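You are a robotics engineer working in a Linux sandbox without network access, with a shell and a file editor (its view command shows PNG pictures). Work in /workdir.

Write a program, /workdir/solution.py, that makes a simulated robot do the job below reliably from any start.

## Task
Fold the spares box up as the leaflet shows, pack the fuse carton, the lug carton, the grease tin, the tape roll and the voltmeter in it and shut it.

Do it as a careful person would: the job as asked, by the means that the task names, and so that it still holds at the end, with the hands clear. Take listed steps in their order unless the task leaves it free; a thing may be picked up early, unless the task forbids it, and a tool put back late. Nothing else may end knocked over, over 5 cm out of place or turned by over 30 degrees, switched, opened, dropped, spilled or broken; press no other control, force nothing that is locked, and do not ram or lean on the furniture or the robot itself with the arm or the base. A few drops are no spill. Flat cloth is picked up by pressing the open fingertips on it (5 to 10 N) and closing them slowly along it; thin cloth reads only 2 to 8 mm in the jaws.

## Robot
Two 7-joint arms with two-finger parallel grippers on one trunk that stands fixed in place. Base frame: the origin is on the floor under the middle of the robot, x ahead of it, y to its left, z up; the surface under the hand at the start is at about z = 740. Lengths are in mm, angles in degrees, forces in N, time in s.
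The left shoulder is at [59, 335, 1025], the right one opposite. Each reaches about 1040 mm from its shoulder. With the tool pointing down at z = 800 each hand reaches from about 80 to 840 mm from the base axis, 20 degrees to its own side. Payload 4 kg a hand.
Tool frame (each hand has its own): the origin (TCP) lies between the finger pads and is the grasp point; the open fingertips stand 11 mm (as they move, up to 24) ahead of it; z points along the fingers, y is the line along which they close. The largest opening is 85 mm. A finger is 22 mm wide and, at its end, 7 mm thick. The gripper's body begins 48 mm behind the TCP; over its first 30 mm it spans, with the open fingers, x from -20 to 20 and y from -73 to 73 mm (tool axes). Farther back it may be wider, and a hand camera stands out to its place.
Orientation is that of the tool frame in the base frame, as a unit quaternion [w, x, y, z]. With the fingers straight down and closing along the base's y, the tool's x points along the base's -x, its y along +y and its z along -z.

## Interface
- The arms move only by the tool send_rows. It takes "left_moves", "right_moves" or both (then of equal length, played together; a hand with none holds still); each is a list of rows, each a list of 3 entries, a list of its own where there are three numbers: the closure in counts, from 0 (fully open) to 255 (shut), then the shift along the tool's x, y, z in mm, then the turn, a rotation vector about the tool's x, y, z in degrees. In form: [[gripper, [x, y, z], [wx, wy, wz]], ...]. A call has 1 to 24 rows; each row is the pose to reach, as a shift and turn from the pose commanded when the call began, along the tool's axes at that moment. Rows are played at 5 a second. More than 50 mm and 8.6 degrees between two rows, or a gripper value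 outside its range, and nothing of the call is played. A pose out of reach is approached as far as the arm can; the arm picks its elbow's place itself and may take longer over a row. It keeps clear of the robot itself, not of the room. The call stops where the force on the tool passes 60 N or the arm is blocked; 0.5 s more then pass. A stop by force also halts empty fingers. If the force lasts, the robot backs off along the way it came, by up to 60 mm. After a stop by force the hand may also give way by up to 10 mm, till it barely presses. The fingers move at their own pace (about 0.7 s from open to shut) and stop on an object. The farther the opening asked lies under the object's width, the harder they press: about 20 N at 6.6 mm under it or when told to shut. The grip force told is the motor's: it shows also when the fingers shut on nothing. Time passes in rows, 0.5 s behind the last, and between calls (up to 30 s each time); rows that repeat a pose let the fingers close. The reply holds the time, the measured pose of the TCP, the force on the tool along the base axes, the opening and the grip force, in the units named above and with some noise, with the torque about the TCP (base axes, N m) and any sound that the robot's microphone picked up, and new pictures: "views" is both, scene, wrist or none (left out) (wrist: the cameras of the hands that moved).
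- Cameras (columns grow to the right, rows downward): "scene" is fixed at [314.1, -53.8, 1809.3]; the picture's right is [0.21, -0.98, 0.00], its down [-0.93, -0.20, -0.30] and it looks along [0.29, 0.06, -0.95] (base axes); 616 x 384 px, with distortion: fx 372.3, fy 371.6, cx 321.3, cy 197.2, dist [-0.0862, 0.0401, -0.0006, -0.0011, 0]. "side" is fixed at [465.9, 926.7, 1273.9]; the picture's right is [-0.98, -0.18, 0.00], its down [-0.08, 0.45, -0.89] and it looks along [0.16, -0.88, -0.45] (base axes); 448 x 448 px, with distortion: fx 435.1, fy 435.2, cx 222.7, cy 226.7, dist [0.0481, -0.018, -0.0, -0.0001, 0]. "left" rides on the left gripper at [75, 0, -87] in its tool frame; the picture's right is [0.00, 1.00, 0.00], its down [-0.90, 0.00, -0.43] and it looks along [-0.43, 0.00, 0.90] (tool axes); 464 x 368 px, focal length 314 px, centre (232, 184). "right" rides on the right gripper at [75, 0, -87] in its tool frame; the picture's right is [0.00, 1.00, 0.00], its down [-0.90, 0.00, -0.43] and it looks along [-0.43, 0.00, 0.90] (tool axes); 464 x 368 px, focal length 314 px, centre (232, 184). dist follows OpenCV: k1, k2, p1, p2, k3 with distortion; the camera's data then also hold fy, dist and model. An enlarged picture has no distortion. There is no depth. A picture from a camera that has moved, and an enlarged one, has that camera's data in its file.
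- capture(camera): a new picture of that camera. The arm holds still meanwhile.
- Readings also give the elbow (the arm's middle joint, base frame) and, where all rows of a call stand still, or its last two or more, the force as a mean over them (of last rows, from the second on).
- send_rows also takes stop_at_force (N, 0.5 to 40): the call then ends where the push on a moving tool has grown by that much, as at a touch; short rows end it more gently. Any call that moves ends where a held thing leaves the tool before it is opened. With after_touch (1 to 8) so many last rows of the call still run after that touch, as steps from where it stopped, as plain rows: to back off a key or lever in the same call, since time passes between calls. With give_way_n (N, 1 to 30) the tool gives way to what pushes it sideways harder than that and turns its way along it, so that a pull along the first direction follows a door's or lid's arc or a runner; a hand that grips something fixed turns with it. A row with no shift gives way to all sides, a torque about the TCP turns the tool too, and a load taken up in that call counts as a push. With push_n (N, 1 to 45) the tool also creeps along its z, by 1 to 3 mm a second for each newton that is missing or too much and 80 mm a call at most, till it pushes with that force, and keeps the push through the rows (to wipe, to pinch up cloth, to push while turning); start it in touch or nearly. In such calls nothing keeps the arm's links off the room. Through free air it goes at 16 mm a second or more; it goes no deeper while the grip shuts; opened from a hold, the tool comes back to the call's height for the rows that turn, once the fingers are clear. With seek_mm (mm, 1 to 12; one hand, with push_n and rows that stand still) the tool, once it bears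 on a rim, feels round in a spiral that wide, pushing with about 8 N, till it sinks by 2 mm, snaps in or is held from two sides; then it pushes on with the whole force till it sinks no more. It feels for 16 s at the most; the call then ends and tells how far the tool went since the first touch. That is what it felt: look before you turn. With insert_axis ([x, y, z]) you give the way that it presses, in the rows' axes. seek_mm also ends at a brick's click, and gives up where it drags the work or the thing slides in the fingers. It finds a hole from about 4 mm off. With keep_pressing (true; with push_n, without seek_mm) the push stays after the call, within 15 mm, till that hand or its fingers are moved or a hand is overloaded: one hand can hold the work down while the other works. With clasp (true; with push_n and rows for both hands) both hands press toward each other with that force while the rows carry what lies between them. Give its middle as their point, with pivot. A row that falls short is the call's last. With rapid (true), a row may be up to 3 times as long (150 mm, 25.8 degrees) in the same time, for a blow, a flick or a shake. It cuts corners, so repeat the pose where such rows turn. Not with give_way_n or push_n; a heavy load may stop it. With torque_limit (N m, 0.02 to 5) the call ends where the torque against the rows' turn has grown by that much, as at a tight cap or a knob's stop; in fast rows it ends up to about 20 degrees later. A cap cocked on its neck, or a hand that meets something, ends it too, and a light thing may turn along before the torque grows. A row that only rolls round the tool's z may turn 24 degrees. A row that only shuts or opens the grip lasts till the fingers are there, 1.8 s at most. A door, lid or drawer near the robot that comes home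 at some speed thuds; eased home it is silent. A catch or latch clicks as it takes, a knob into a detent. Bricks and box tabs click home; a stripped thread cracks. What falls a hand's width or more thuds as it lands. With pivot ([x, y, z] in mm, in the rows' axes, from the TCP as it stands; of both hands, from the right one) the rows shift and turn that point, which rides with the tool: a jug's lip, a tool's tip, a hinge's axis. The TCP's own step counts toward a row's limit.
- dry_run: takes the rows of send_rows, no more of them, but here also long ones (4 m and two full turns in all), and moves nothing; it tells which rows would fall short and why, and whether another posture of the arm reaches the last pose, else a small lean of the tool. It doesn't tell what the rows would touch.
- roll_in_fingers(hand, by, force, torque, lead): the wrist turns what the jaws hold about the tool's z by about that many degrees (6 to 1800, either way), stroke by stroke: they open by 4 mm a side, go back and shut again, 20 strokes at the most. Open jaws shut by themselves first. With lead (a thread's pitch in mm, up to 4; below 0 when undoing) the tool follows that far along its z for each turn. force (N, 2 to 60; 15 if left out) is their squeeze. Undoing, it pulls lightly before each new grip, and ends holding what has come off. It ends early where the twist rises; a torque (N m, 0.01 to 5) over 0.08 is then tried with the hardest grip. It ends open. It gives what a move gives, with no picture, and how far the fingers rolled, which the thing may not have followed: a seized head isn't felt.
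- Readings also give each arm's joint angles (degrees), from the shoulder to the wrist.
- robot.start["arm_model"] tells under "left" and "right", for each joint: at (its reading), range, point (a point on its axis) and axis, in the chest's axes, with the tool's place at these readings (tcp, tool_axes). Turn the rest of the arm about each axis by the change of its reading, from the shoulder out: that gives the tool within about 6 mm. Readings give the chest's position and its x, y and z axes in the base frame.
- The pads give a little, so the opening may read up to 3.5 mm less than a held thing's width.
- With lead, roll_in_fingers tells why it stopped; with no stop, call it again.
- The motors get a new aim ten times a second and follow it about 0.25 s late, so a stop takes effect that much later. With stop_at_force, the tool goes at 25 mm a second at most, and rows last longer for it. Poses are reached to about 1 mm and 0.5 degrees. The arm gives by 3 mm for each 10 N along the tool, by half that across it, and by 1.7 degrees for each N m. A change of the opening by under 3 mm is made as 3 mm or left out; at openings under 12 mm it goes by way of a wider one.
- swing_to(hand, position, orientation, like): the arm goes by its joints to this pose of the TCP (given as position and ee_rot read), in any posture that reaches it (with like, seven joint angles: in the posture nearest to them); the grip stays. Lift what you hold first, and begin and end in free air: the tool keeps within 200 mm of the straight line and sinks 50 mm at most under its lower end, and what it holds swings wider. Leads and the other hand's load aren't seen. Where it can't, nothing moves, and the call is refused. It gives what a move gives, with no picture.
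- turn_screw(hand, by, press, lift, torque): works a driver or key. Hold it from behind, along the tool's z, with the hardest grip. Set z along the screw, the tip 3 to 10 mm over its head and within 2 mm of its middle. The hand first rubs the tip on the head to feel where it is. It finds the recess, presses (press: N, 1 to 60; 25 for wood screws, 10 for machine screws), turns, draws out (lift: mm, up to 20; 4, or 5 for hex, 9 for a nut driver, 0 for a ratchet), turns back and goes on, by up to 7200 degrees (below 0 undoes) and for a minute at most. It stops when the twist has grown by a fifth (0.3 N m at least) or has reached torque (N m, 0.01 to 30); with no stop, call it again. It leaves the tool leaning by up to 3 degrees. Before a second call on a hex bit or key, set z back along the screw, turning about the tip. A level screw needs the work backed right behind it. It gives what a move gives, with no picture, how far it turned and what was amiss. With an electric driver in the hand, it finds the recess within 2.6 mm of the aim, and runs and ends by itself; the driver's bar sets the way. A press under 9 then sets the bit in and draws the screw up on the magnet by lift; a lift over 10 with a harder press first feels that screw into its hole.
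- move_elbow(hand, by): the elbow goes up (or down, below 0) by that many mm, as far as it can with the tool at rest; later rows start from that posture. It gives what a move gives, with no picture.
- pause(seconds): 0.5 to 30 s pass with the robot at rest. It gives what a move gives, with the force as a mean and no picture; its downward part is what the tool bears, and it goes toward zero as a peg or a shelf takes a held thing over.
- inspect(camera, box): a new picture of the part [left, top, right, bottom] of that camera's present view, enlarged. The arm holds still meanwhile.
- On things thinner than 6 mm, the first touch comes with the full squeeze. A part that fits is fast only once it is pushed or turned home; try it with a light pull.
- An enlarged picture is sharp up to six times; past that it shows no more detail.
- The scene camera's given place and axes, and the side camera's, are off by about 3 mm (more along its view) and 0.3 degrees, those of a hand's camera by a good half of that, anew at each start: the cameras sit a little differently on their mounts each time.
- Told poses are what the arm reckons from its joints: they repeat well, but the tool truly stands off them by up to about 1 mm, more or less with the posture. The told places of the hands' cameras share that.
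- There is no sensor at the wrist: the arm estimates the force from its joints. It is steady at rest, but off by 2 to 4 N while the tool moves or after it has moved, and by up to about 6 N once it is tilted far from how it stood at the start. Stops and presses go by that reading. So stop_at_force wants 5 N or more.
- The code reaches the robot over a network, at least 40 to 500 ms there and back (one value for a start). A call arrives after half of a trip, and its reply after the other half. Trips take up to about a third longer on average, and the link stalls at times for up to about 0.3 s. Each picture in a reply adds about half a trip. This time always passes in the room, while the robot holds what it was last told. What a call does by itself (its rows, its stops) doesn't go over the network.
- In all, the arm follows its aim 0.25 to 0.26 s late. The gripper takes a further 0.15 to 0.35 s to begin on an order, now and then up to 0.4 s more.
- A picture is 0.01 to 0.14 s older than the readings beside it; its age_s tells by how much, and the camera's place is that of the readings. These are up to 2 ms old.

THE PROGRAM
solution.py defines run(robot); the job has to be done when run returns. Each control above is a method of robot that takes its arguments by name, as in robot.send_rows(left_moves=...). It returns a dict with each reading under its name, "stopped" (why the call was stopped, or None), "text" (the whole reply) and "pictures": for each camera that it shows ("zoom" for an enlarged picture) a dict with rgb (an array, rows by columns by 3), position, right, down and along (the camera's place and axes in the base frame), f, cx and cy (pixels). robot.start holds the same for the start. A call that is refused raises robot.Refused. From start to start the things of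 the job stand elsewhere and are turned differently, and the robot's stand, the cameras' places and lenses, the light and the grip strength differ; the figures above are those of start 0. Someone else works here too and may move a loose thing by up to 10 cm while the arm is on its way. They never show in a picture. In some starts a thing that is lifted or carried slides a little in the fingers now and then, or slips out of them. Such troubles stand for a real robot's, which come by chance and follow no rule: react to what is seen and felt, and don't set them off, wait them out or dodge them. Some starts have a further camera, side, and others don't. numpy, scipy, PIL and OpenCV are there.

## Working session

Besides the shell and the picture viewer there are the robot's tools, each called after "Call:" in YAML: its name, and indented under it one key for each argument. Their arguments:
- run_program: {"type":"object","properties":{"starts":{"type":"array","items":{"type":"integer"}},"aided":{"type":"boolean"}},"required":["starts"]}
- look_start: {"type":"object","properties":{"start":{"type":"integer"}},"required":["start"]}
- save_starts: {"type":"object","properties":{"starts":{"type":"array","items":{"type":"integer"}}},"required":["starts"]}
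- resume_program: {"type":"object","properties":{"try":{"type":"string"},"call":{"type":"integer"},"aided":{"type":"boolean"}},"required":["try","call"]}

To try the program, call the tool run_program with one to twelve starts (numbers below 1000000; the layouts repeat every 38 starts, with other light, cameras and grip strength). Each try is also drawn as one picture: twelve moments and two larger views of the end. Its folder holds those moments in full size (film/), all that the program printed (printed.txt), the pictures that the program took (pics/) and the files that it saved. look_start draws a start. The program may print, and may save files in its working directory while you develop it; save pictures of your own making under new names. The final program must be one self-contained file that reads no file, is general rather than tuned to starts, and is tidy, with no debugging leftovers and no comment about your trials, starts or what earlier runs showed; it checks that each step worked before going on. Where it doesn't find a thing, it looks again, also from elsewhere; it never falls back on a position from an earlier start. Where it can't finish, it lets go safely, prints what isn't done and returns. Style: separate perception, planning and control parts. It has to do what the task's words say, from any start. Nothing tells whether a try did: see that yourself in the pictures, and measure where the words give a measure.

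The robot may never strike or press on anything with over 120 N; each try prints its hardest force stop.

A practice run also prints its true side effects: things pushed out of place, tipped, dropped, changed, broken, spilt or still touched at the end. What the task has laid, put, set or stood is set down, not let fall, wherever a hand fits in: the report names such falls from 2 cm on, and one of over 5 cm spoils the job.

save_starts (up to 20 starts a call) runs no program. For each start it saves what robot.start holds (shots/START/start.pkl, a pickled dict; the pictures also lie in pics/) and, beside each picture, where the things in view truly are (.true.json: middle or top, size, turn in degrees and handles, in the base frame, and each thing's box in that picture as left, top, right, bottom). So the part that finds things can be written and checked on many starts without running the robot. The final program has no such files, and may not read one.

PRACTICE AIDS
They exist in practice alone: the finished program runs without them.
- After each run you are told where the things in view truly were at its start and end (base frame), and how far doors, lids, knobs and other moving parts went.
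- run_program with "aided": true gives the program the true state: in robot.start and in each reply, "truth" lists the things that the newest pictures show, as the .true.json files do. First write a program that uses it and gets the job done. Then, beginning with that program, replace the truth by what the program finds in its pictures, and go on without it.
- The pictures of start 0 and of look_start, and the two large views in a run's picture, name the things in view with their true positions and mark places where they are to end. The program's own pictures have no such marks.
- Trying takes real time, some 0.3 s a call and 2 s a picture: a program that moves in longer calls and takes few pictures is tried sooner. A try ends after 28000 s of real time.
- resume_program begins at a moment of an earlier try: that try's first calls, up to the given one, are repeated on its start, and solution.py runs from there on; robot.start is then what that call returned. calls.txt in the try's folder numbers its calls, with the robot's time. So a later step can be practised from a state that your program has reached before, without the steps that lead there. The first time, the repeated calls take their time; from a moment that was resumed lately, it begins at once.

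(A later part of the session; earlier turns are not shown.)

Call:
resume_program:
  try: "027_start4"
  call: 130
  aided: true

```text
start 4: the program ran to its end; ended at 348 s after 11 calls; force stops 0; side effects: none; picture: runs/028_start4/film.png
truly, at the start (base frame, mm): spares box middle [493.0, 21.0, 741.0], turned -90.0 degrees; fuse carton middle [525.0, 308.0, 749.0], turned -176.0 degrees; spares box inside top [495.0, 21.0, 743.0], turned -90.0 degrees; lug carton middle [421.0, 280.0, 750.0], turned -108.0 degrees; grease tin middle [612.0, 256.0, 749.0], turned -145.0 degrees; tape roll middle [348.0, -203.0, 749.0], turned 59.0 degrees; voltmeter middle [588.0, -239.0, 750.0], turned 173.0 degrees; spares box right side middle [493.0, -103.0, 741.0], turned to 0.0 degrees (shut 90.0, open 0.0); spares box right back ear middle [589.0, -103.0, 741.0], turned to 0.0 degrees (shut 90.0, open 0.0); spares box right front ear middle [394.0, -102.0, 741.0], turned to -0.0 degrees (shut 90.0, open 0.0); spares box back wall middle [590.0, 21.0, 741.0], turned to -0.0 degrees (shut 90.0, open 0.0); spares box right lid wing middle [684.0, -93.0, 741.0], turned to 0.0 degrees (shut 90.0, open 0.0); spares box front wall middle [397.0, 22.0, 741.0], turned to -0.0 degrees (shut 90.0, open 0.0); spares box lid middle [682.0, 21.0, 741.0], turned to 0.0 degrees (shut 90.0, open 0.0); spares box wall top middle [371.0, 22.0, 741.0], turned to -0.0 degrees (shut 90.0, open 0.0); spares box inner wall middle [345.0, 22.0, 741.0], turned to 0.0 degrees (shut 90.0, open 0.0)
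truly, at the end (base frame, mm): spares box middle [495.0, 22.0, 741.0], turned -84.0 degrees; fuse carton middle [525.0, 308.0, 749.0], turned -176.0 degrees; spares box inside top [496.0, 22.0, 743.0], turned -84.0 degrees; lug carton middle [421.0, 280.0, 750.0], turned -108.0 degrees; grease tin middle [612.0, 256.0, 749.0], turned -145.0 degrees; tape roll middle [348.0, -203.0, 749.0], turned 59.0 degrees; voltmeter middle [588.0, -239.0, 750.0], turned 173.0 degrees; spares box back wall middle [570.0, 30.0, 764.0], turned to 87.3 degrees (shut 90.0, open 0.0); spares box wall top middle [424.0, 15.0, 786.0], turned to 93.5 degrees (shut 90.0, open 0.0); spares box lid middle [502.0, 23.0, 785.0], turned to 94.0 degrees (shut 90.0, open 0.0); spares box lid flap middle [432.0, 16.0, 765.0], turned to 85.6 degrees (shut 90.0, open 0.0); spares box inner wall middle [428.0, 16.0, 764.0], turned to 85.6 degrees (shut 90.0, open 0.0); spares box left lid wing middle [490.0, 117.0, 768.0], turned to 96.2 degrees (shut 90.0, open 0.0); spares box front wall middle [421.0, 15.0, 764.0], turned to 89.4 degrees (shut 90.0, open 0.0); spares box left side middle [485.0, 123.0, 764.0], turned to 89.6 degrees (shut 90.0, open 0.0); spares box right front ear middle [431.0, -57.0, 764.0], turned to 89.6 degrees (shut 90.0, open 0.0)
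truly, parts that move: spares box right side turns from 90 (shut) to 0 (open) degrees: 0 at the start, 0 to 0 on the way, 0 at the end; spares box right back ear turns from 90 (shut) to 0 (open) degrees: 0 at the start, 0 to 90 on the way, 89.3 at the end; spares box right front ear turns from 90 (shut) to 0 (open) degrees: -0 at the start, -0 to 89.6 on the way, 89.6 at the end; spares box back wall turns from 90 (shut) to 0 (open) degrees: -0 at the start, -0 to 90.5 on the way, 87.3 at the end; spares box right lid wing turns from 90 (shut) to 0 (open) degrees: 0 at the start, 0 to 98.4 on the way, 96.7 at the end; spares box front wall turns from 90 (shut) to 0 (open) degrees: -0 at the start, -0 to 89.8 on the way, 89.4 at the end; spares box lid turns from 90 (shut) to 0 (open) degrees: 0 at the start, 0 to 94.2 on the way, 94 at the end; spares box wall top turns from 90 (shut) to 0 (open) degrees: -0 at the start, -0 to 93.6 on the way, 93.5 at the end
#132 297s R(12,-30,43) F(2,1,5) j-138,-58,18 bw=89 l=94 lf=86 rlw=97 B495,22,741/-84/0 
#133 301s bw=89 l=94 lf=86 rlw=97 B495,22,741/-84/0 
#134 303s R(12,-31,131) F(2,-2,2) j-143,-69,22 L(-43,102,95) F(-0,1,-1) j8,47,69 bw=87 l=94 lf=86 llw=96 B495,22,741/-84/0 
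#137 315s bw=87 l=94 lf=86 llw=96 B495,22,741/-84/0 
#139 346s bw=87 l=94 lf=86 llw=96 B495,22,741/-84/0 
#141 348s bw=87 l=94 lf=86 llw=96 B495,22,741/-84/0
```

```bash
cd /workdir; ls; ls d2 dev runs; wc -l d2/*.py; cat d2/geom.py d2/ctrl.py
```

```text
d2
dev
pics
runs
shots
solution.py
start0
tmp
d2:
ctrl.py
dbg.py
e1.py
fold.py
geom.py
mk.py
mk.sh
steps.py

dev:
e1.py
e2.py
e3.py
e4.py
e5.py
e6.py
kin.py
lib0.py
mk.sh

runs:
003_start0
004_start4
005_start4
006_start4
007_start4
008_start4
009_start4
010_start4
011_start4
012_start4
013_start4
014_start4
015_start4
016_start4
017_start4
018_start4
019_start4
020_start4
021_start4
022_start4
023_start4
024_start4
025_start4
026_start4
027_start4
028_start4
   72 d2/ctrl.py
   62 d2/dbg.py
   10 d2/e1.py
   71 d2/fold.py
   73 d2/geom.py
    9 d2/mk.py
  249 d2/steps.py
  546 total
import numpy as np
import cv2
from scipy.spatial.transform import Rotation

LEFT, RIGHT = -1, 1
NAME = {LEFT: 'left', RIGHT: 'right'}
TABLE = 740.0
UP = np.array([0.0, 0.0, 1.0])
OPEN, SHUT = 0, 255


def vec(*v):
    return np.array(v, float)


def unit(v):
    v = np.asarray(v, float)
    return v / np.linalg.norm(v)


def sin(deg):
    return np.sin(np.radians(deg))


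def cos(deg):
    return np.cos(np.radians(deg))


def turn(axis, deg):
    return Rotation.from_rotvec(unit(axis) * np.radians(deg)).as_matrix()


def rotvec(R):
    return np.degrees(Rotation.from_matrix(R).as_rotvec())


def frame(z, x):
    z = unit(z)
    x = unit(np.asarray(x, float) - z * np.dot(x, z))
    return np.column_stack([x, np.cross(z, x), z])


def span(a, b, step):
    return np.linspace(a, b, 1 + max(1, int(np.ceil(abs(b - a) / step))))


class Pose:
    def __init__(self, p, R, grip=None):
        self.p, self.R, self.grip = np.asarray(p, float), R, grip

    def __mul__(self, other):
        return Pose(self.p + self.R @ other.p, self.R @ other.R, other.grip)

    def inverse(self):
        return Pose(-self.R.T @ self.p, self.R.T)

    def at(self, point):
        return self.p + np.asarray(point, float) @ self.R.T

    def shifted(self, *d):
        return Pose(self.p + np.ravel(d), self.R, self.grip)

    def gripping(self, grip):
        return Pose(self.p, self.R, grip)


def placed(point, R, tool_point, grip=SHUT):
    return Pose(np.asarray(point, float) - R @ np.asarray(tool_point, float), R, grip)


def box_frame(x, y, yaw):
    return Pose([x, y, TABLE], turn(UP, yaw))


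class Arms:
    def __init__(self, robot):
        self.robot = robot
        self.reply = robot.start
        self.aim = {}
        for s in NAME:
            opening = self.opening(s)
            self.aim[s] = self.measured(s).gripping(OPEN if opening > 80 else SHUT if opening < 12 else int((85 - opening) * 2.7))

    def measured(self, s):
        w, x, y, z = self.reply[NAME[s] + '_ee_rot']
        return Pose(self.reply[NAME[s] + '_position'], Rotation.from_quat([x, y, z, w]).as_matrix())

    def force(self, s):
        return np.array(self.reply[NAME[s] + '_contact_force'], float)

    def opening(self, s):
        return self.reply[NAME[s] + '_opening']

    def joints(self, s):
        return np.array(self.reply[NAME[s] + '_joint angles'], float)

    def rows(self, s, way, mm, deg):
        rows, a = [], self.aim[s]
        for b in way:
            grip = a.grip if b.grip is None else b.grip
            w = rotvec(a.R.T @ b.R)
            shift = np.linalg.norm(b.p - a.p)
            rolls = shift < 0.01 and np.hypot(w[0], w[1]) < 0.01
            n = max(1, int(np.ceil(max(shift / mm, np.linalg.norm(w) / (23 if rolls else deg)) - 1e-6)))
            for k in np.arange(1, n + 1) / n:
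                rows.append(Pose(a.p + (b.p - a.p) * k, a.R @ Rotation.from_rotvec(np.radians(w) * k).as_matrix(), grip))
            a = rows[-1]
        return rows

    def move(self, ways, mm=45, deg=8.4, **options):
        rows = {s: self.rows(s, way, mm, deg) for s, way in ways.items()}
        count = max(len(r) for r in rows.values())
        rows = {s: r + [r[-1]] * (count - len(r)) for s, r in rows.items()}
        for first in range(0, count, 24):
            part = {s: r[first:first + 24] for s, r in rows.items()}
            moves = {}
            for s, poses in part.items():
                back = self.aim[s].inverse()
                steps = [back * pose for pose in poses]
                moves[NAME[s] + '_moves'] = [[int(q.grip), q.p.tolist(), rotvec(q.R).tolist()] for q in steps]
            self.reply = self.robot.send_rows(**moves, **options)
            short = bool(self.reply['stopped']) or 'out of reach' in self.reply['text']
            for s, poses in part.items():
                self.aim[s] = self.measured(s).gripping(poses[-1].grip) if short else poses[-1]
            if self.reply['stopped']:
                for s in NAME:
                    self.aim[s] = self.measured(s).gripping(self.aim[s].grip)
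            LOG(self, ways)
            if short:
                return False
        return True

    def wait(self, seconds):
        self.reply = self.robot.pause(seconds=seconds)
        LOG(self, {})


    def unflip(self, s):
        q = self.joints(s)
        if q[5] > 0:
            return
        q[4:] = (q[4] + 360) % 360 - 180, -q[5], (q[6] + 360) % 360 - 180
        x, y, z, w = Rotation.from_matrix(self.aim[s].R).as_quat()
        self.reply = self.robot.swing_to(hand=NAME[s], position=self.aim[s].p.tolist(), orientation=[w, x, y, z], like=np.clip(q, -170, 170).tolist())
        LOG(self, {s: 0})
```

```bash
cd /workdir; cat d2/fold.py d2/steps.py
```

```text
TIP = np.array([[x, y, z] for x in (-11, 11) for y, z in ((-13, 18), (-4.3, 23.6), (4.3, 23.6), (13, 18))])


def stick(s, lean):
    return frame([-s * sin(lean), 0, -cos(lean)], [-s, 0, 0])


def finger(w, side):
    z = tip_z(w)
    return np.array([[x, side * (w / 2 + y), z - dz] for x in (-11, 11) for y, dz in ((0, 0), (4.3, 0), (13, 5.6))])


def touching(point, normal, R, tip=TIP, grip=SHUT):
    depth = -(tip @ R.T) @ normal
    weight = np.exp((depth - depth.max()) / 1.5)
    contact = weight @ tip / weight.sum()
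    slack = depth.max() + (R @ contact) @ normal
    return placed(np.asarray(point, float) + slack * normal, R, contact, grip)


class Crease:
    """A hinge through `point`; the panel lies along `flat` at 0 degrees and along `raised` at 90."""
    def __init__(self, point, flat, raised):
        self.point, self.flat, self.raised = vec(*point), vec(*flat), vec(*raised)

    def along(self, a):
        return cos(a) * self.flat + sin(a) * self.raised

    def outward(self, a):
        return sin(a) * self.flat - cos(a) * self.raised

    def push(self, a, radius, R, gap=0.0, tip=TIP, grip=SHUT):
        n = self.outward(a)
        return touching(self.point + radius * self.along(a) + (1.5 + gap) * n, n, R, tip, grip)


class Work:
    def __init__(self, arms, box):
        self.arms, self.box = arms, box

    def go(self, ways, **options):
        if not self.arms.move({s: [self.box * p for p in way] for s, way in ways.items()}, **options):
            raise RuntimeError('move failed')

    def aim(self, s):
        return self.box.inverse() * self.arms.aim[s]

    def over(self, s, pose, height=90):
        here = self.aim(s)
        rise = max(0, height - here.at([0, 0, 23.6])[2]); drop = max(0, height - pose.at([0, 0, 23.6])[2])
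        return ([here.shifted(0, 0, rise)] if rise > 1 else []) + [pose.shifted(0, 0, drop)]

    def press(self, s, x, y, lean=40, depth=13):
        p = touching([x, y, 3], UP, stick(s, lean))
        return [p.shifted(0, 0, 12), p.shifted(0, 0, 2), p.shifted(0, 0, -depth / 2), p.shifted(0, 0, -depth)]



def counts(w):
    return SHUT if w <= 0 else int(round((85 - w) * 3))


def tip_z(w):
    return 24 - (57 - np.sqrt(57 ** 2 - (w / 2 - 6.4) ** 2))


def scoop(s, lean, w=40):
    """Part-open hand leaning to its own side; returns the turn, the lower finger's inner corner and the grip."""
    return frame([-s * sin(lean), 0, -cos(lean)], [0, 1, 0]), vec(0, s * w / 2, tip_z(w)), counts(w)

def setup(arms):
    ways = {}
    for s in NAME:
        a = arms.aim[s]; j7 = arms.joints(s)[6]
        want = s * 90.0
        total = want if j7 > 0 else want - s * 360
        ways[s] = [Pose(a.p, a.R @ turn(UP, total * k), SHUT) for k in (0.33, 0.66, 1)]
    arms.move(ways)

def split(s, R):
    """A tool turn as a lean (rotation vector from straight down) and the heading of its camera."""
    axis = np.cross(-UP, R[:, 2])
    lean = axis * np.degrees(np.arctan2(np.linalg.norm(axis), -R[2, 2])) / max(np.linalg.norm(axis), 1e-9)
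    x = Rotation.from_rotvec(-np.radians(lean)).apply(R[:, 0])
    return lean, (s * np.degrees(np.arctan2(-x[0], x[1])) + 140) % 360 - 140

def join(s, lean, heading):
    return Rotation.from_rotvec(np.radians(lean)).as_matrix() @ frame(-UP, [-sin(s * heading), cos(s * heading), 0])

def approach(W, s, pose, height=80):
    """Up, roll, across and to a place above the pose."""
    here = W.aim(s); here = here.shifted(0, 0, max(0, height - here.at([0, 0, 23.6])[2]))
    there = pose.shifted(0, 0, max(0, height - pose.at([0, 0, 23.6])[2]))
    (lean, a), (_, b) = split(s, here.R), split(s, pose.R)
    way = [here]
    if abs(b - a) > 25:
        way += [Pose(here.p, join(s, lean, h), pose.grip) for h in span(a, b, 92)[1:]]
    return way + [there]

def tilt_one(W):
    hold = W.press(LEFT, -101, 0, 45)
    R = stick(RIGHT, 0); t = [11, 0, 23.6]
    W.go({LEFT: approach(W, LEFT, hold[0]) + hold, RIGHT: approach(W, RIGHT, placed([158, 30, 0], R, t)) + [placed([158, 30, 8], R, t)]})
    L = 248.8 - 7
    arc = lambda a, L=L: placed([-101.5 + L * cos(a), 30, L * sin(a) - 0.5], R, t)
    W.go({RIGHT: [placed([152, 30, 0], R, t), arc(0), arc(0)]}, mm=4)
    W.go({RIGHT: [arc(a) for a in [.5, 1, 1.5, 2, 3, 4] + list(span(5.5, 42, 2.2))]})
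    W.go({RIGHT: [arc(42)] * 5 + [arc(a) for a in span(40, 0.5, 3)] + [arc(0.5, L + 25)]})


def tilt_two(W, s=LEFT):
    H = scoop(s, 35)
    hold = W.press(-s, -s * 101, 0, 45)
    W.go({s: approach(W, s, placed([s * 160, 0, 4], *H)) + [placed([s * 158, 0, 4], *H)], -s: approach(W, -s, hold[0]) + hold})
    crease = Crease([-s * 101.5, 0, 1.5], [s, 0, 0], UP)
    arc = lambda a: placed(crease.point + 230 * crease.along(a) + [0, 0, 2.5], *H)
    W.go({s: [placed([s * 144, 0, 4], *H), placed([s * 135, 0, 4], *H)] + [arc(a) for a in span(3, 45, 4)] + [arc(45)] * 6})
    W.go({s: [arc(a) for a in span(42, 3, 4)] + [placed([s * 137, 0, 4], *H)]})

def fold_side(W, s, top=160):
    arms = W.arms
    H = scoop(s, 35)
    side = Crease([s * 101.5, 0, 1.5], [s, 0, 0], UP)
    hold = W.press(-s, 0, 0, 45)
    ways = {-s: approach(W, -s, hold[0]) + hold}
    way = []
    if np.linalg.norm(W.aim(s).p - placed([s * 137, 0, 4], *H).p) > 3:
        ways[s] = approach(W, s, placed([s * 160, 0, 4], *H)) + [placed([s * 158, 0, 4], *H)]
        way = [placed([s * 146, 0, 4], *H), placed([s * 137, 0, 4], *H)]
    W.go(ways)
    arc = lambda a, r=35: placed(side.point + r * side.along(a) + 1.5 * side.outward(a), *scoop(s, np.interp(a, [125, 160], [35, 22])))
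    W.go({s: way + [arc(a) for a in span(15, top, 10)]})
    arms.wait(4)
    W.go({s: [arc(a) for a in span(top - 12, 80, 14)] + [arc(80).shifted(s * 20, 0, 5)]})

def fold_ears(W, s, top=158, side=87):
    R = scoop(s, 0)[0]
    hold = W.press(-s, -s * 5, 0, 40)
    for e in (-1, 1):
        ear = Crease([s * (101.5 + 15 / np.tan(np.radians(side))), e * 70.6, 14], [0, e, 0], [-s, 0, 0])
        r = 44 if e < 0 else 40
        first = ear.push(-25, r, R, 10)
        ways = {s: approach(W, s, first) + [first]}
        if e < 0: ways[-s] = approach(W, -s, hold[0]) + hold
        W.go(ways)
        W.go({s: [ear.push(a, r, R) for a in span(-20, top, 14)]})
        W.arms.wait(4)
        W.go({s: [ear.push(a, r, R) for a in span(top - 15, 80, 20)] + [ear.push(80, r, R, 6)]})



FX = -62
def front_lean(a):
    return frame([0, sin(a), -cos(a)], [1, 0, 0])

def front_wall(W):
    arms = W.arms
    Rp = frame([0, -sin(18), -cos(18)], [0, 1, 0])
    at = lambda z, g, dx=0: placed([-101.5 + dx, 32, z], Rp, [0, 0, 23.6], g)
    X, lean = FX, front_lean
    wait = touching([X, -190, 3], UP, lean(35))
    W.go({RIGHT: approach(W, RIGHT, wait) + [wait], LEFT: approach(W, LEFT, at(10, counts(50), -3))})
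    W.go({LEFT: [at(40, counts(50), -3), at(10, counts(50), -1)]})
    W.go({LEFT: [at(10, SHUT)]})
    W.go({LEFT: [at(10 + 203 * sin(a), SHUT, 203 * (1 - cos(a))) for a in (2, 5, 9, 12)]})
    W.go({RIGHT: [wait.shifted(0, 15, 0), wait.shifted(0, 28, 0)]})
    front = Crease([X, -74, 1.5], [0, -1, 0], UP)
    W.go({LEFT: [at(10 + 203 * sin(a), SHUT, 203 * (1 - cos(a))) for a in (8, 4, 1)] + [at(3, SHUT), at(-4, SHUT)]})
    way = [front.push(a, 80, lean(35)) for a in span(16, 90, 9)]
    top = Crease([X, -74, 46.8], [0, -1, 0], UP)
    way += [top.push(90 + a, 42, lean(np.interp(a, [0, 90], [35, 0]))) for a in span(0, 90, 12)]
    wall = Crease([X, -67.4, 46.8], [0, -1, 0], UP)
    W.go({RIGHT: way})
    snap(arms, 'side', [0, -80, 40], 150)
    W.go({RIGHT: [wall.push(180 + a, 35, lean(0)) for a in span(0, 30, 6)]})
    W.go({RIGHT: [wall.push(180 + a, 35, lean(0)) for a in span(36, 54, 6)]})
    snap(arms, 'side', [0, -80, 40], 150)
    arms.wait(2)
    W.go({RIGHT: [wall.push(180 + a, 35, lean(0)) for a in (30, 0)] + [placed([X, y, z], lean(a), [0, 0, 23.6]) for y, z, a in ((-50, 75, 5), (-80, 90, 12), (-110, 95, 20))]})
    snap(arms, 'side', [0, -80, 40], 150)

def lock_wall(W):
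    arms = W.arms; X, lean = FX, front_lean
    inner = int(np.sign(lean(0)[1, 1]))
    T = lambda y, z, a, w: placed([X, y, z], lean(a), [0, -inner * max(w, 10) / 2, tip_z(w)], counts(w))
    W.go({RIGHT: [T(-140, 80, 25, 42), T(-135, 60, 25, 42), T(-125, 45, 25, 42)]})
    W.go({RIGHT: [T(-110, 42, 25, 42), T(-95, 42, 25, 42), T(-84, 42, 25, 42), T(-76, 41, 25, 42)]})
    snap(arms, 'side', [0, -80, 40], 150)
    W.go({RIGHT: [T(-75, 36, 22, 42), T(-75, 31, 18, 42), T(-75, 27, 14, 42)]})
    snap(arms, 'side', [0, -80, 40], 150)
    W.go({RIGHT: [T(-75, 24, 11, 36), T(-75, 20, 7, 31), T(-75, 15, 3, 27), T(-75, 11, 0, 22), T(-75, 9, 0, 16)]})
    snap(arms, 'side', [0, -80, 40], 150)
    W.go({RIGHT: [T(-75.5, 9, 0, 0)] * 2})
    print(arms.reply['text'][-300:])
    snap(arms, 'side', [0, -80, 40], 150)
    W.go({RIGHT: [W.aim(RIGHT).gripping(counts(45))]})
    W.go({RIGHT: [W.aim(RIGHT).shifted(0, 0, 100)]})
    snap(arms, 'side', [0, -80, 40], 150)



def across(s, lean=0, side=0):
    """Jaws along the box's y, camera outward, leaning toward the robot and to the hand's own side."""
    return turn([1, 0, 0], lean) @ frame([-s * sin(side), 0, -cos(side)], [s, 0, 0])

def about_x(y, z, deg):
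    R = turn([1, 0, 0], deg); p = vec(0, y, z)
    return Pose(p - R @ p, R)

def jaw(point, R, toward, w):
    """The hand with the inner tip corner of the finger on the side `toward` at the point."""
    side = np.sign(R[:, 1] @ toward)
    return placed(point, R, [0, side * w / 2, tip_z(w)], counts(w))

Y = vec(0, 1, 0)
def back_wall(W):
    arms = W.arms
    hold = W.aim(RIGHT)
    pitch = lambda p: about_x(-75.5, 0, p)
    def hook(p, b, w=55):
        tip = (pitch(p) * about_x(74, 1.5, b)).at([-40, 295.7, 0])
        return jaw(tip + [0, 0, -24], across(LEFT, 0, 28), Y, w)
    first = hook(40, 0, 80).shifted(0, 32, 5)
    W.go({LEFT: approach(W, LEFT, first, 120)})
    W.go({RIGHT: [pitch(p) * hold for p in span(0, 40, 8)]})
    W.go({LEFT: [hook(40, 0, 80).shifted(0, 8, -3)]})
    snap(arms, 'side', [0, 80, 110], 300)
    path = [(40 * (1 - t), 75 * t) for t in span(0, 1, 0.1)] + [(0, 83), (0, 90)]
    W.go({LEFT: [hook(*q, w) for q, w in zip(path, np.linspace(80, 30, len(path)))], RIGHT: [pitch(q[0]) * hold for q in path]})
    snap(arms, 'side', [0, 80, 110], 300)
    def flap(b, t):
        H = about_x(74, 1.5, b).at([-40, 256.8, 1.5])
        return placed(H + 15 * vec(0, cos(b + t), sin(b + t)), across(LEFT, b + t - 90, 28), [0, 0, 23.6])
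    W.go({LEFT: [flap(90, 0)] * 4})
    W.go({LEFT: [flap(90 - 85 * t, 108 * t) for t in span(0, 1, 0.08)]})
    snap(arms, 'side', [0, 80, 110], 300)
    arms.wait(2)
    W.go({LEFT: [flap(5 + 15 * t, 108 - 38 * t) for t in span(0, 1, 0.2)]})
    W.go({LEFT: [flap(20, 70).gripping(counts(70))]})
    W.go({LEFT: [flap(20, 70).shifted(-60, -20, 120).gripping(counts(70))]})
    snap(arms, 'side', [0, 80, 110], 300)

def fold_wing(W, s, top=178):
    arms = W.arms
    wing = Crease([s * 97, 200, 1.5], [s, 0, 0], UP)
    R = stick(s, 35)
    first = wing.push(33, 27, R)
    first = first.shifted(0, 0, 1.5 - first.at(TIP)[:, 2].min())
    lid = lambda b: touching(about_x(74, 1.5, b).at([-s * 12, 200, 3]), UP, stick(-s, 42))
    W.go({s: approach(W, s, first.shifted(s * 40, 0, 0), 110) + [first.shifted(s * 40, 0, 0), first], -s: approach(W, -s, lid(30), 110) + [lid(30)]})
    W.go({-s: [lid(b) for b in (20, 12, 6, 1)] + [lid(0).shifted(0, 0, -6), lid(0).shifted(0, 0, -13)]})
    W.go({s: [wing.push(a, 27, R) for a in span(45, top, 13)]})
    arms.wait(4)
    W.go({s: [wing.push(a, 27, R) for a in span(top - 15, 80, 20)] + [wing.push(80, 27, R, 15)]})
    W.go({s: [wing.push(80, 27, R, 15).shifted(s * 15, 0, 20)], -s: [lid(0).shifted(0, 0, -5)] + [lid(b) for b in (1, 5, 10, 16, 25)]})

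FINGER = np.array([[x, y * e, z] for x in (-11, 0, 11) for e in (-1, 1) for y, z in [(4.3, 23.6)] + [(13, z) for z in np.arange(18, -14, -1.0)]])

def lid_frame(b, l):
    return about_x(74, 1.5, b) * about_x(119.1, 1.5, l)

def close_lid(W):
    arms = W.arms
    A, B = LEFT, RIGHT
    hold = touching([30, -68, 48.3], UP, across(B, 52, 15))
    R = stick(A, 50)
    def push(b, l, gap=0):
        F = lid_frame(b, l); n = F.R[:, 2]
        P = F.at([A * 76, 119.1 + np.interp(b + l, [15, 90], [105, 90]), -gap])
        pose = placed(P, R, [0, 0, 23.6]); pts = pose.at(FINGER); pts = pts[np.abs(pts[:, 0]) < 98.5]
        return pose.shifted(-n * ((pts - P) @ n).max())
    first = push(15, 0); first = first.shifted(0, 0, 2 - first.at(TIP)[:, 2].min())
    W.go({A: approach(W, A, first.shifted(A * 50, 0, 0), 110) + [first.shifted(A * 50, 0, 0), first],
          B: approach(W, B, hold, 110) + [hold.shifted(0, 0, 8), hold, hold.shifted(0, 0, -8), hold.shifted(0, 0, -16)]})
    W.go({A: [push(b, 0) for b in span(15, 90, 8)]})
    snap(arms, 'side', [0, 40, 90], 220)
    W.go({A: [push(90, l) for l in span(6, 36, 6)]})
    snap(arms, 'side', [0, 40, 90], 220)
    W.go({A: [push(90, l) for l in span(42, 60, 6)]})
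    snap(arms, 'side', [0, 40, 90], 220)
    def fork(l, lean, w, u=-18, gap=0):
        return jaw(lid_frame(90, l).at([30, 256.8 + u, -gap]), across(B, lean, 0), Y, w)
    W.go({B: [hold, hold.shifted(0, -25, 25), hold.shifted(0, -60, 70), fork(58, 10, 60, -18, 20).shifted(0, -30, 0), fork(58, 10, 60, -18, 10), fork(62, 10, 60), fork(66, 10, 60)]})
    stop = touching([-20, 76.5, 20], Y, stick(A, 20))
    W.go({A: [push(90, 60, 15), stop.shifted(0, 10, 70), stop.shifted(0, 8, 0), stop]})
    snap(arms, 'side', [0, 40, 90], 220)
    W.go({B: [fork(66, 10 + 35 * t, 60 - 33 * t, -18 - 6 * t) for t in span(0.1, 1, 0.15)] + [fork(66, 45, 27, -24)] * 2})
    snap(arms, 'side', [0, 40, 90], 220)
    W.go({B: [fork(l, 45, 27, -24) for l in (69, 72, 75, 77)]})
    snap(arms, 'side', [0, 40, 90], 220)
    W.go({B: [fork(77, 45 - 35 * t, 27 + 43 * t, -24) for t in span(0.2, 1, 0.2)] + [fork(l, 10, 70, -24) for l in (80, 84, 88, 90, 92)]})
    arms.wait(3)
    W.go({B: [fork(80, 10, 70, -24).shifted(0, 0, 60)], A: [stop.shifted(0, 10, 0), stop.shifted(-30, 10, 80)]})
    snap(arms, 'side', [0, 40, 90], 220)
    arms.wait(10)

def tuck(W):
    arms = W.arms
    A, B = LEFT, RIGHT
    def fork(l, u, gap=0, lean=None):
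        return jaw(lid_frame(90, l).at([15, 256.8 + u, -gap]), across(B, 38 - (90 - l) if lean is None else lean, 0), Y, 39)
    here = W.aim(B)
    W.go({A: [W.aim(A).shifted(0, 2, -4)]})
    W.go({B: [here.shifted(0, 0, 16), here.shifted(0, -25, 40), here.shifted(0, -60, 85), fork(58, -13, 20, 14).shifted(0, -30, 0), fork(58, -13, 10, 14), fork(62, -13, 0, 14), fork(66, -13)]})
    stop = touching([-25, 75.5, 22], Y, stick(A, 25))
    W.go({A: [W.aim(A).shifted(0, 8, 15), stop.shifted(0, 12, 70), stop.shifted(0, 10, 0), stop]})
    snap(arms, 'side', [0, 0, 70], 170)
    W.go({B: [fork(66, u) for u in span(-18, -42, 5)]})
    snap(arms, 'side', [0, 0, 70], 170)
    W.go({B: [fork(l, -42) for l in (69, 72, 75, 78, 80)]})
    snap(arms, 'side', [0, 0, 70], 170)
    W.go({B: [fork(80, -36), fork(80, -34, 10), fork(80, -34, 40)]})
    snap(arms, 'side', [0, 0, 70], 170)
    p = lambda l: touching(lid_frame(90, l).at([15, 225, 0]), UP, across(B, 0, 0))
    W.go({B: [p(62)] * 3 + [p(l) for l in (70, 76, 82, 87, 90)] + [p(90).shifted(0, 0, -5), p(90).shifted(0, 0, -10)]})
    arms.wait(3)
    W.go({B: [p(90).shifted(0, 0, 80)], A: [stop.shifted(0, 10, 0), stop.shifted(-30, 10, 80)]})
    snap(arms, 'side', [0, 0, 70], 170)
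    arms.wait(20)
```

```bash
cd /workdir; cat d2/dbg.py d2/e1.py d2/mk.py; cat dev/kin.py; cat tmp/rect.py
```

```text
import pickle
np.set_printoptions(precision=1, suppress=True, linewidth=200)
D = dict(hide=('ear', 'wall top', 'inner', 'front wall', 't side'), n=0, box=None, truth={}, quiet=False)
def note(r):
    for t in r.get('truth') or []: D['truth'][t['name']] = t
def ang(r):
    T = [t for t in r.get('truth') or [] if not any(k in t['name'] for k in D.get('hide', ()))]
    return ' '.join(f"{''.join(w[0] for w in t['name'][11:].split())}={t['now']:.0f}" for t in T if 'now' in t and abs(t['now']) > 1.4) + ''.join(f" B{t['centre'][0]:.0f},{t['centre'][1]:.0f},{t['centre'][2]:.0f}/{t['yaw']:.0f}/{t['tilt']}" for t in T if t['name'] == 'spares box')
def LOG(arms, ways):
    r = arms.reply; D['n'] += 1; note(r)
    D.setdefault('aims', {})[round(r['time_s'], 1)] = {s: (a.p.tolist(), a.R.tolist(), a.grip) for s, a in arms.aim.items()}; pickle.dump(D['aims'], open('aims.pkl', 'wb'))
    D.setdefault('q', []).append((r['time_s'], {s: (arms.aim[s].p, arms.aim[s].R, arms.joints(s)) for s in NAME})); pickle.dump(D['q'], open('q.pkl', 'wb'))
    if D['quiet'] and not r['stopped'] and 'out of reach' not in r['text']: return
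    B = D['box'] or Pose([0,0,0], np.eye(3))
    out = f"#{D['n']} {r['time_s']:.0f}s"
    for s in ways:
        m = B.inverse() * arms.measured(s); F = B.R.T @ arms.force(s)
        out += f" {NAME[s][0].upper()}({','.join(f'{v:.0f}' for v in m.at([0,0,23.6]))}) F({','.join(f'{v:.0f}' for v in F)})" + (f" op{arms.opening(s):.0f}" if 1 < arms.opening(s) < 84 else '') + (' j' + ','.join(f'{v:.0f}' for v in arms.joints(s)[4:]) if D.get('joints') else '')
    extra = [l[:170] for l in r['text'].split('\n') if l and not l.startswith(('left_', 'right_', 'time_s', 'chest', 'left joints', 'right joints', 'stopped in', 'stops so', 'all rows', 'played', 'done'))]
    print(out, ang(r), (r['stopped'] or '')[:100], *extra)
def truebox():
    T = D['truth']; t = T['spares box']; yaw = t['yaw']
    D['box'] = box_frame(t['centre'][0], t['centre'][1], yaw)
    return D['box']
def project(c, P):
    d = P - c['position']; z = d @ c['along']; x = d @ c['right'] / z; y = d @ c['down'] / z
    if 'dist' in c:
        k1, k2, p1, p2, k3 = c['dist']; r2 = x * x + y * y; k = 1 + k1 * r2 + k2 * r2 ** 2 + k3 * r2 ** 3
        x, y = x * k + 2 * p1 * x * y + p2 * (r2 + 2 * x * x), y * k + p1 * (r2 + 2 * y * y) + 2 * p2 * x * y
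    return np.stack([c['cx'] + c['f'] * x, c['cy'] + c.get('fy', c['f']) * y], -1)
SHOTS = []
def snap(arms, cam, P=None, rad=200, name=None):
    r = arms.robot
    if P is None or cam not in D:
        x = r.capture(camera=cam); D['n'] += 1; note(x); p = D[cam] = x['pictures'][cam]
    if P is not None:
        c = D[cam]; P = D['box'].at(P)
        uv = project(c, P[None])[0]; k = rad * c['f'] / ((P - c['position']) @ c['along']); H, W = c['rgb'].shape[:2]
        x = r.inspect(camera=cam, box=[int(b) for b in (max(0, uv[0] - k), max(0, uv[1] - k * H / W), min(W, uv[0] + k), min(H, uv[1] + k * H / W))]); D['n'] += 1
        p = x['pictures']['zoom']; note(x)
    if name: pickle.dump((p, x.get('truth')), open(name + '.pkl', 'wb'))
    im = p['rgb'][:, :, ::-1]; im = cv2.resize(im, (int(im.shape[1] * 400 / im.shape[0]), 400)); im = (255 * (im / 255) ** 0.75).astype('u1')
    cv2.putText(im, f"#{D['n']}", (5, 20), 0, 0.6, (0, 255, 255), 2)
    SHOTS.append(im)
    rows, cur = [], []
    for i in SHOTS:
        if sum(a.shape[1] for a in cur) + i.shape[1] > 1700: rows.append(cur); cur = []
        cur.append(i)
    rows = [np.hstack(r) for r in rows + [cur]]; W = max(r.shape[1] for r in rows)
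    cv2.imwrite('all.png', np.vstack([np.pad(r, ((0, 0), (0, W - r.shape[1]), (0, 0))) for r in rows]))
    return p
def begin(robot):
    n = RESUME
    D['n'] = n; note(robot.start); arms = Arms(robot)
    if n:
        for s, a in AIMS.items(): arms.aim[s] = Pose(a[0], np.array(a[1]), a[2])
        for s in NAME:
            if np.linalg.norm(arms.force(s)) < 6 and np.linalg.norm(arms.aim[s].p - arms.measured(s).p) > 4: arms.aim[s] = arms.measured(s).gripping(arms.aim[s].grip); print('resync', s)
        snap(arms, 'scene'); SHOTS.clear()
    return arms, truebox()


def run(robot):
    arms, B = begin(robot); W = Work(arms, B); D['joints'] = 1
    W.go({RIGHT: [W.aim(RIGHT).shifted(0, 0, -5)]})
    arms.wait(3)
    W.go({RIGHT: [W.aim(RIGHT).shifted(0, 0, 90)], LEFT: [W.aim(LEFT).shifted(0, 10, 0), W.aim(LEFT).shifted(-30, 10, 80)]})
    snap(arms, 'side', [0, 0, 50], 170)
    arms.wait(10); snap(arms, 'side')
    arms.wait(30); snap(arms, 'side', [0, 0, 50], 170)
    arms.wait(1)
import sys, pickle, ast, glob, os
args = sys.argv[1:]; head = 'RESUME = 0\n'
if args[0][0].isdigit():
    d = glob.glob(f'/workdir/runs/{int(args[0]):03d}_*')[0]; call = int(args[1]); args = args[2:]
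    t = [float(l.split()[1]) for l in open(d + '/calls.txt') if l.split()[0] == str(call)][0]
    aims = pickle.load(open(d + '/aims.pkl', 'rb')); k = max(k for k in aims if k <= t + 0.35)
    head = f'RESUME = {call}\nAIMS = {aims[k]!r}\n'; print(os.path.basename(d), call, t, k)
src = head + ''.join(open('/workdir/d2/' + a + '.py').read() for a in args)
ast.parse(src); open('/workdir/solution.py', 'w').write(src)

def rodr(a, t):
    x, y, z = a; c, s = np.cos(t), np.sin(t); C = 1 - c
    return np.array([[c + x * x * C, x * y * C - z * s, x * z * C + y * s],
                     [y * x * C + z * s, c + y * y * C, y * z * C - x * s],
                     [z * x * C - y * s, z * y * C + x * s, c + z * z * C]])
def logR(R):
    return Rot.from_matrix(R).as_rotvec()

class Chain:
    def __init__(s, start, hand):
        m = start['arm_model'][hand]
        s.side = 1 if hand == 'left' else -1
        s.at = np.array(m['at']); s.P = np.array(m['point']) + start['chest position']; s.A = np.array([unit(a) for a in m['axis']])
        s.tcp = np.array(m['tcp']) + start['chest position']; s.T = np.array(m['tool_axes']).T
        s.lo, s.hi = np.array(m['range']).T
    def fk(s, q):
        R = np.eye(3); t = np.zeros(3); P = np.empty((7, 3)); A = np.empty((7, 3))
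        d = np.radians(q - s.at)
        for j in range(7):
            P[j] = R @ s.P[j] + t; A[j] = R @ s.A[j]
            R = R @ rodr(s.A[j], d[j]); t = P[j] - R @ s.P[j]
        return R @ s.tcp + t, R @ s.T, P, A
    def ik(s, p, R, q0, pull=None, iters=60):
        q = np.array(q0, float)
        for i in range(iters):
            p1, R1, P, A = s.fk(q)
            e = np.r_[(p - p1) / 300, logR(R @ R1.T)]
            J = np.vstack([np.cross(A, p1 - P).T / 300, A.T])
            Ji = J.T @ np.linalg.inv(J @ J.T + 1e-4 * np.eye(6))
            dq = Ji @ e
            if pull is not None and i < iters - 8:
                dq += (np.eye(7) - Ji @ J) @ pull(q)
            elif np.abs(e).max() < 1e-4: break
            dq *= min(1, 0.4 / max(1e-9, np.abs(dq).max()))
            q = np.clip(q + np.degrees(dq), s.lo + 1, s.hi - 1)
        p1, R1, P, A = s.fk(q)
        return q, np.linalg.norm(p - p1) + 5 * np.degrees(np.linalg.norm(logR(R @ R1.T)))
    def best(s, p, R):
        mid = np.array([0, 35, -25, 85, 0, 50, 0.]); w = np.array([.1, .1, .5, .1, .2, .3, .05])
        pull = lambda q: -np.radians(q - mid) * w
        out = []
        for q7 in (-120, 0, 120):
            for q5 in (-90, 0, 90):
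                q, e = s.ik(p, R, [0, 40, -20, 85, q5, 55, q7], pull, 30)
                if e < 1: out.append((np.sum(w * (q - mid) ** 2), q))
        return min(out, key=lambda a: a[0])[1] if out else None

def swing(g, h, p, R):
    q = Chain(ARM, h).best(np.array(p, float), R)
    kw = {} if q is None else dict(like=[float(v) for v in q])
    r = g.r.swing_to(hand=h, position=[float(v) for v in p], orientation=[float(v) for v in R2quat(R)], **kw); g.n += 1
    g.note(r); g.sync(h)
    print('#', g.n, 'swing', h, q, '->', r[h + '_joint angles'], g.cmd[h][0] - p, r['stopped'], r['time_s'])
    return r

ARM = {'arm_model': {'left': {'at': [21.89, 22.99, 38.47, 83.38, -14.4, 78.53, -162.87], 'range': [[-175.0, 175.0], [-126.0, 126.0], [-175.0, 175.0], [2.0, 145.0], [-175.0, 175.0], [-117.0, 117.0], [-175.0, 175.0]], 'point': [[60.0, 330.0, -128.4], [62.0, 335.0, 0.0], [140.6, 310.3, 193.7], [218.4, 273.7, 385.8], [415.1, 328.1, 343.1], [514.4, 358.6, 322.1], [514.6, 358.4, 154.7]], 'axis': [[0.0, 0.0, -1.0], [0.3728, 0.9279, 0.0], [0.3624, -0.1456, 0.9206], [-0.2396, 0.94, 0.243], [0.9365, 0.2898, -0.1976], [-0.2958, 0.9553, -0.0008], [0.0014, -0.0004, -1.0]], 'slides': [False, False, False, False, False, False, False], 'tcp': [514.8, 358.3, 12.6], 'tool_axes': [[-1.0, -0.0014, -0.0014], [-0.0014, 1.0, -0.0004], [0.0014, -0.0004, -1.0]]}, 'right': {'at': [4.5, 35.06, -34.47, 76.07, 19.68, 74.81, 140.78], 'range': [[-175.0, 175.0], [-126.0, 126.0], [-175.0, 175.0], [2.0, 145.0], [-175.0, 175.0], [-117.0, 117.0], [-175.0, 175.0]], 'point': [[60.0, -330.0, -128.4], [60.4, -335.4, 0.0], [181.4, -332.2, 172.2], [298.5, -317.7, 346.5], [451.0, -185.6, 293.9], [530.1, -120.8, 266.1], [529.9, -120.7, 98.6]], 'axis': [[0.0, 0.0, 1.0], [-0.0785, 0.9969, 0.0], [-0.5726, -0.0451, -0.8186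], [-0.5266, 0.7855, 0.3251], [-0.7477, -0.6099, 0.2625], [-0.6321, 0.7749, 0.0001], [0.0004, 0.0002, 1.0]], 'slides': [False, False, False, False, False, False, False], 'tcp': [529.8, -120.8, -43.4], 'tool_axes': [[-1.0, 0.0003, 0.0004], [0.0003, 1.0, -0.0002], [-0.0004, -0.0002, -1.0]]}}, 'chest position': [0.0, -0.2, 1024.8]}
import sys; sys.path.insert(0,'dev')
from lib0 import *
s=1/4.5
xs=np.arange(1100,100,-1/s); ys=np.arange(700,-700,-1/s)
Y,X=np.meshgrid(ys,xs); P=np.stack([X,Y,X*0+740],-1)
out=[]
for i in range(38):
    c=pickle.load(open(f'shots/{i}/start.pkl','rb'))['pictures']['scene']
    uv=project(c,P.reshape(-1,3)).reshape(X.shape+(2,)).astype('f4')-0.5
    im=cv2.remap(c['rgb'],uv[...,0],uv[...,1],cv2.INTER_LINEAR)[:,:,::-1].copy()
    for x in (300,500,700,900): cv2.line(im,(0,int((1100-x)*s)),(im.shape[1],int((1100-x)*s)),(0,255,255),1)
    cv2.line(im,(int(700*s),0),(int(700*s),im.shape[0]),(0,255,255),1)
    cv2.putText(im,str(i),(5,20),0,0.7,(0,0,255),2); out.append(im)
while len(out)%6: out.append(out[0]*0)
cv2.imwrite('tmp/a.png',np.vstack([np.hstack(out[r:r+6]) for r in range(0,len(out),6)]))
```

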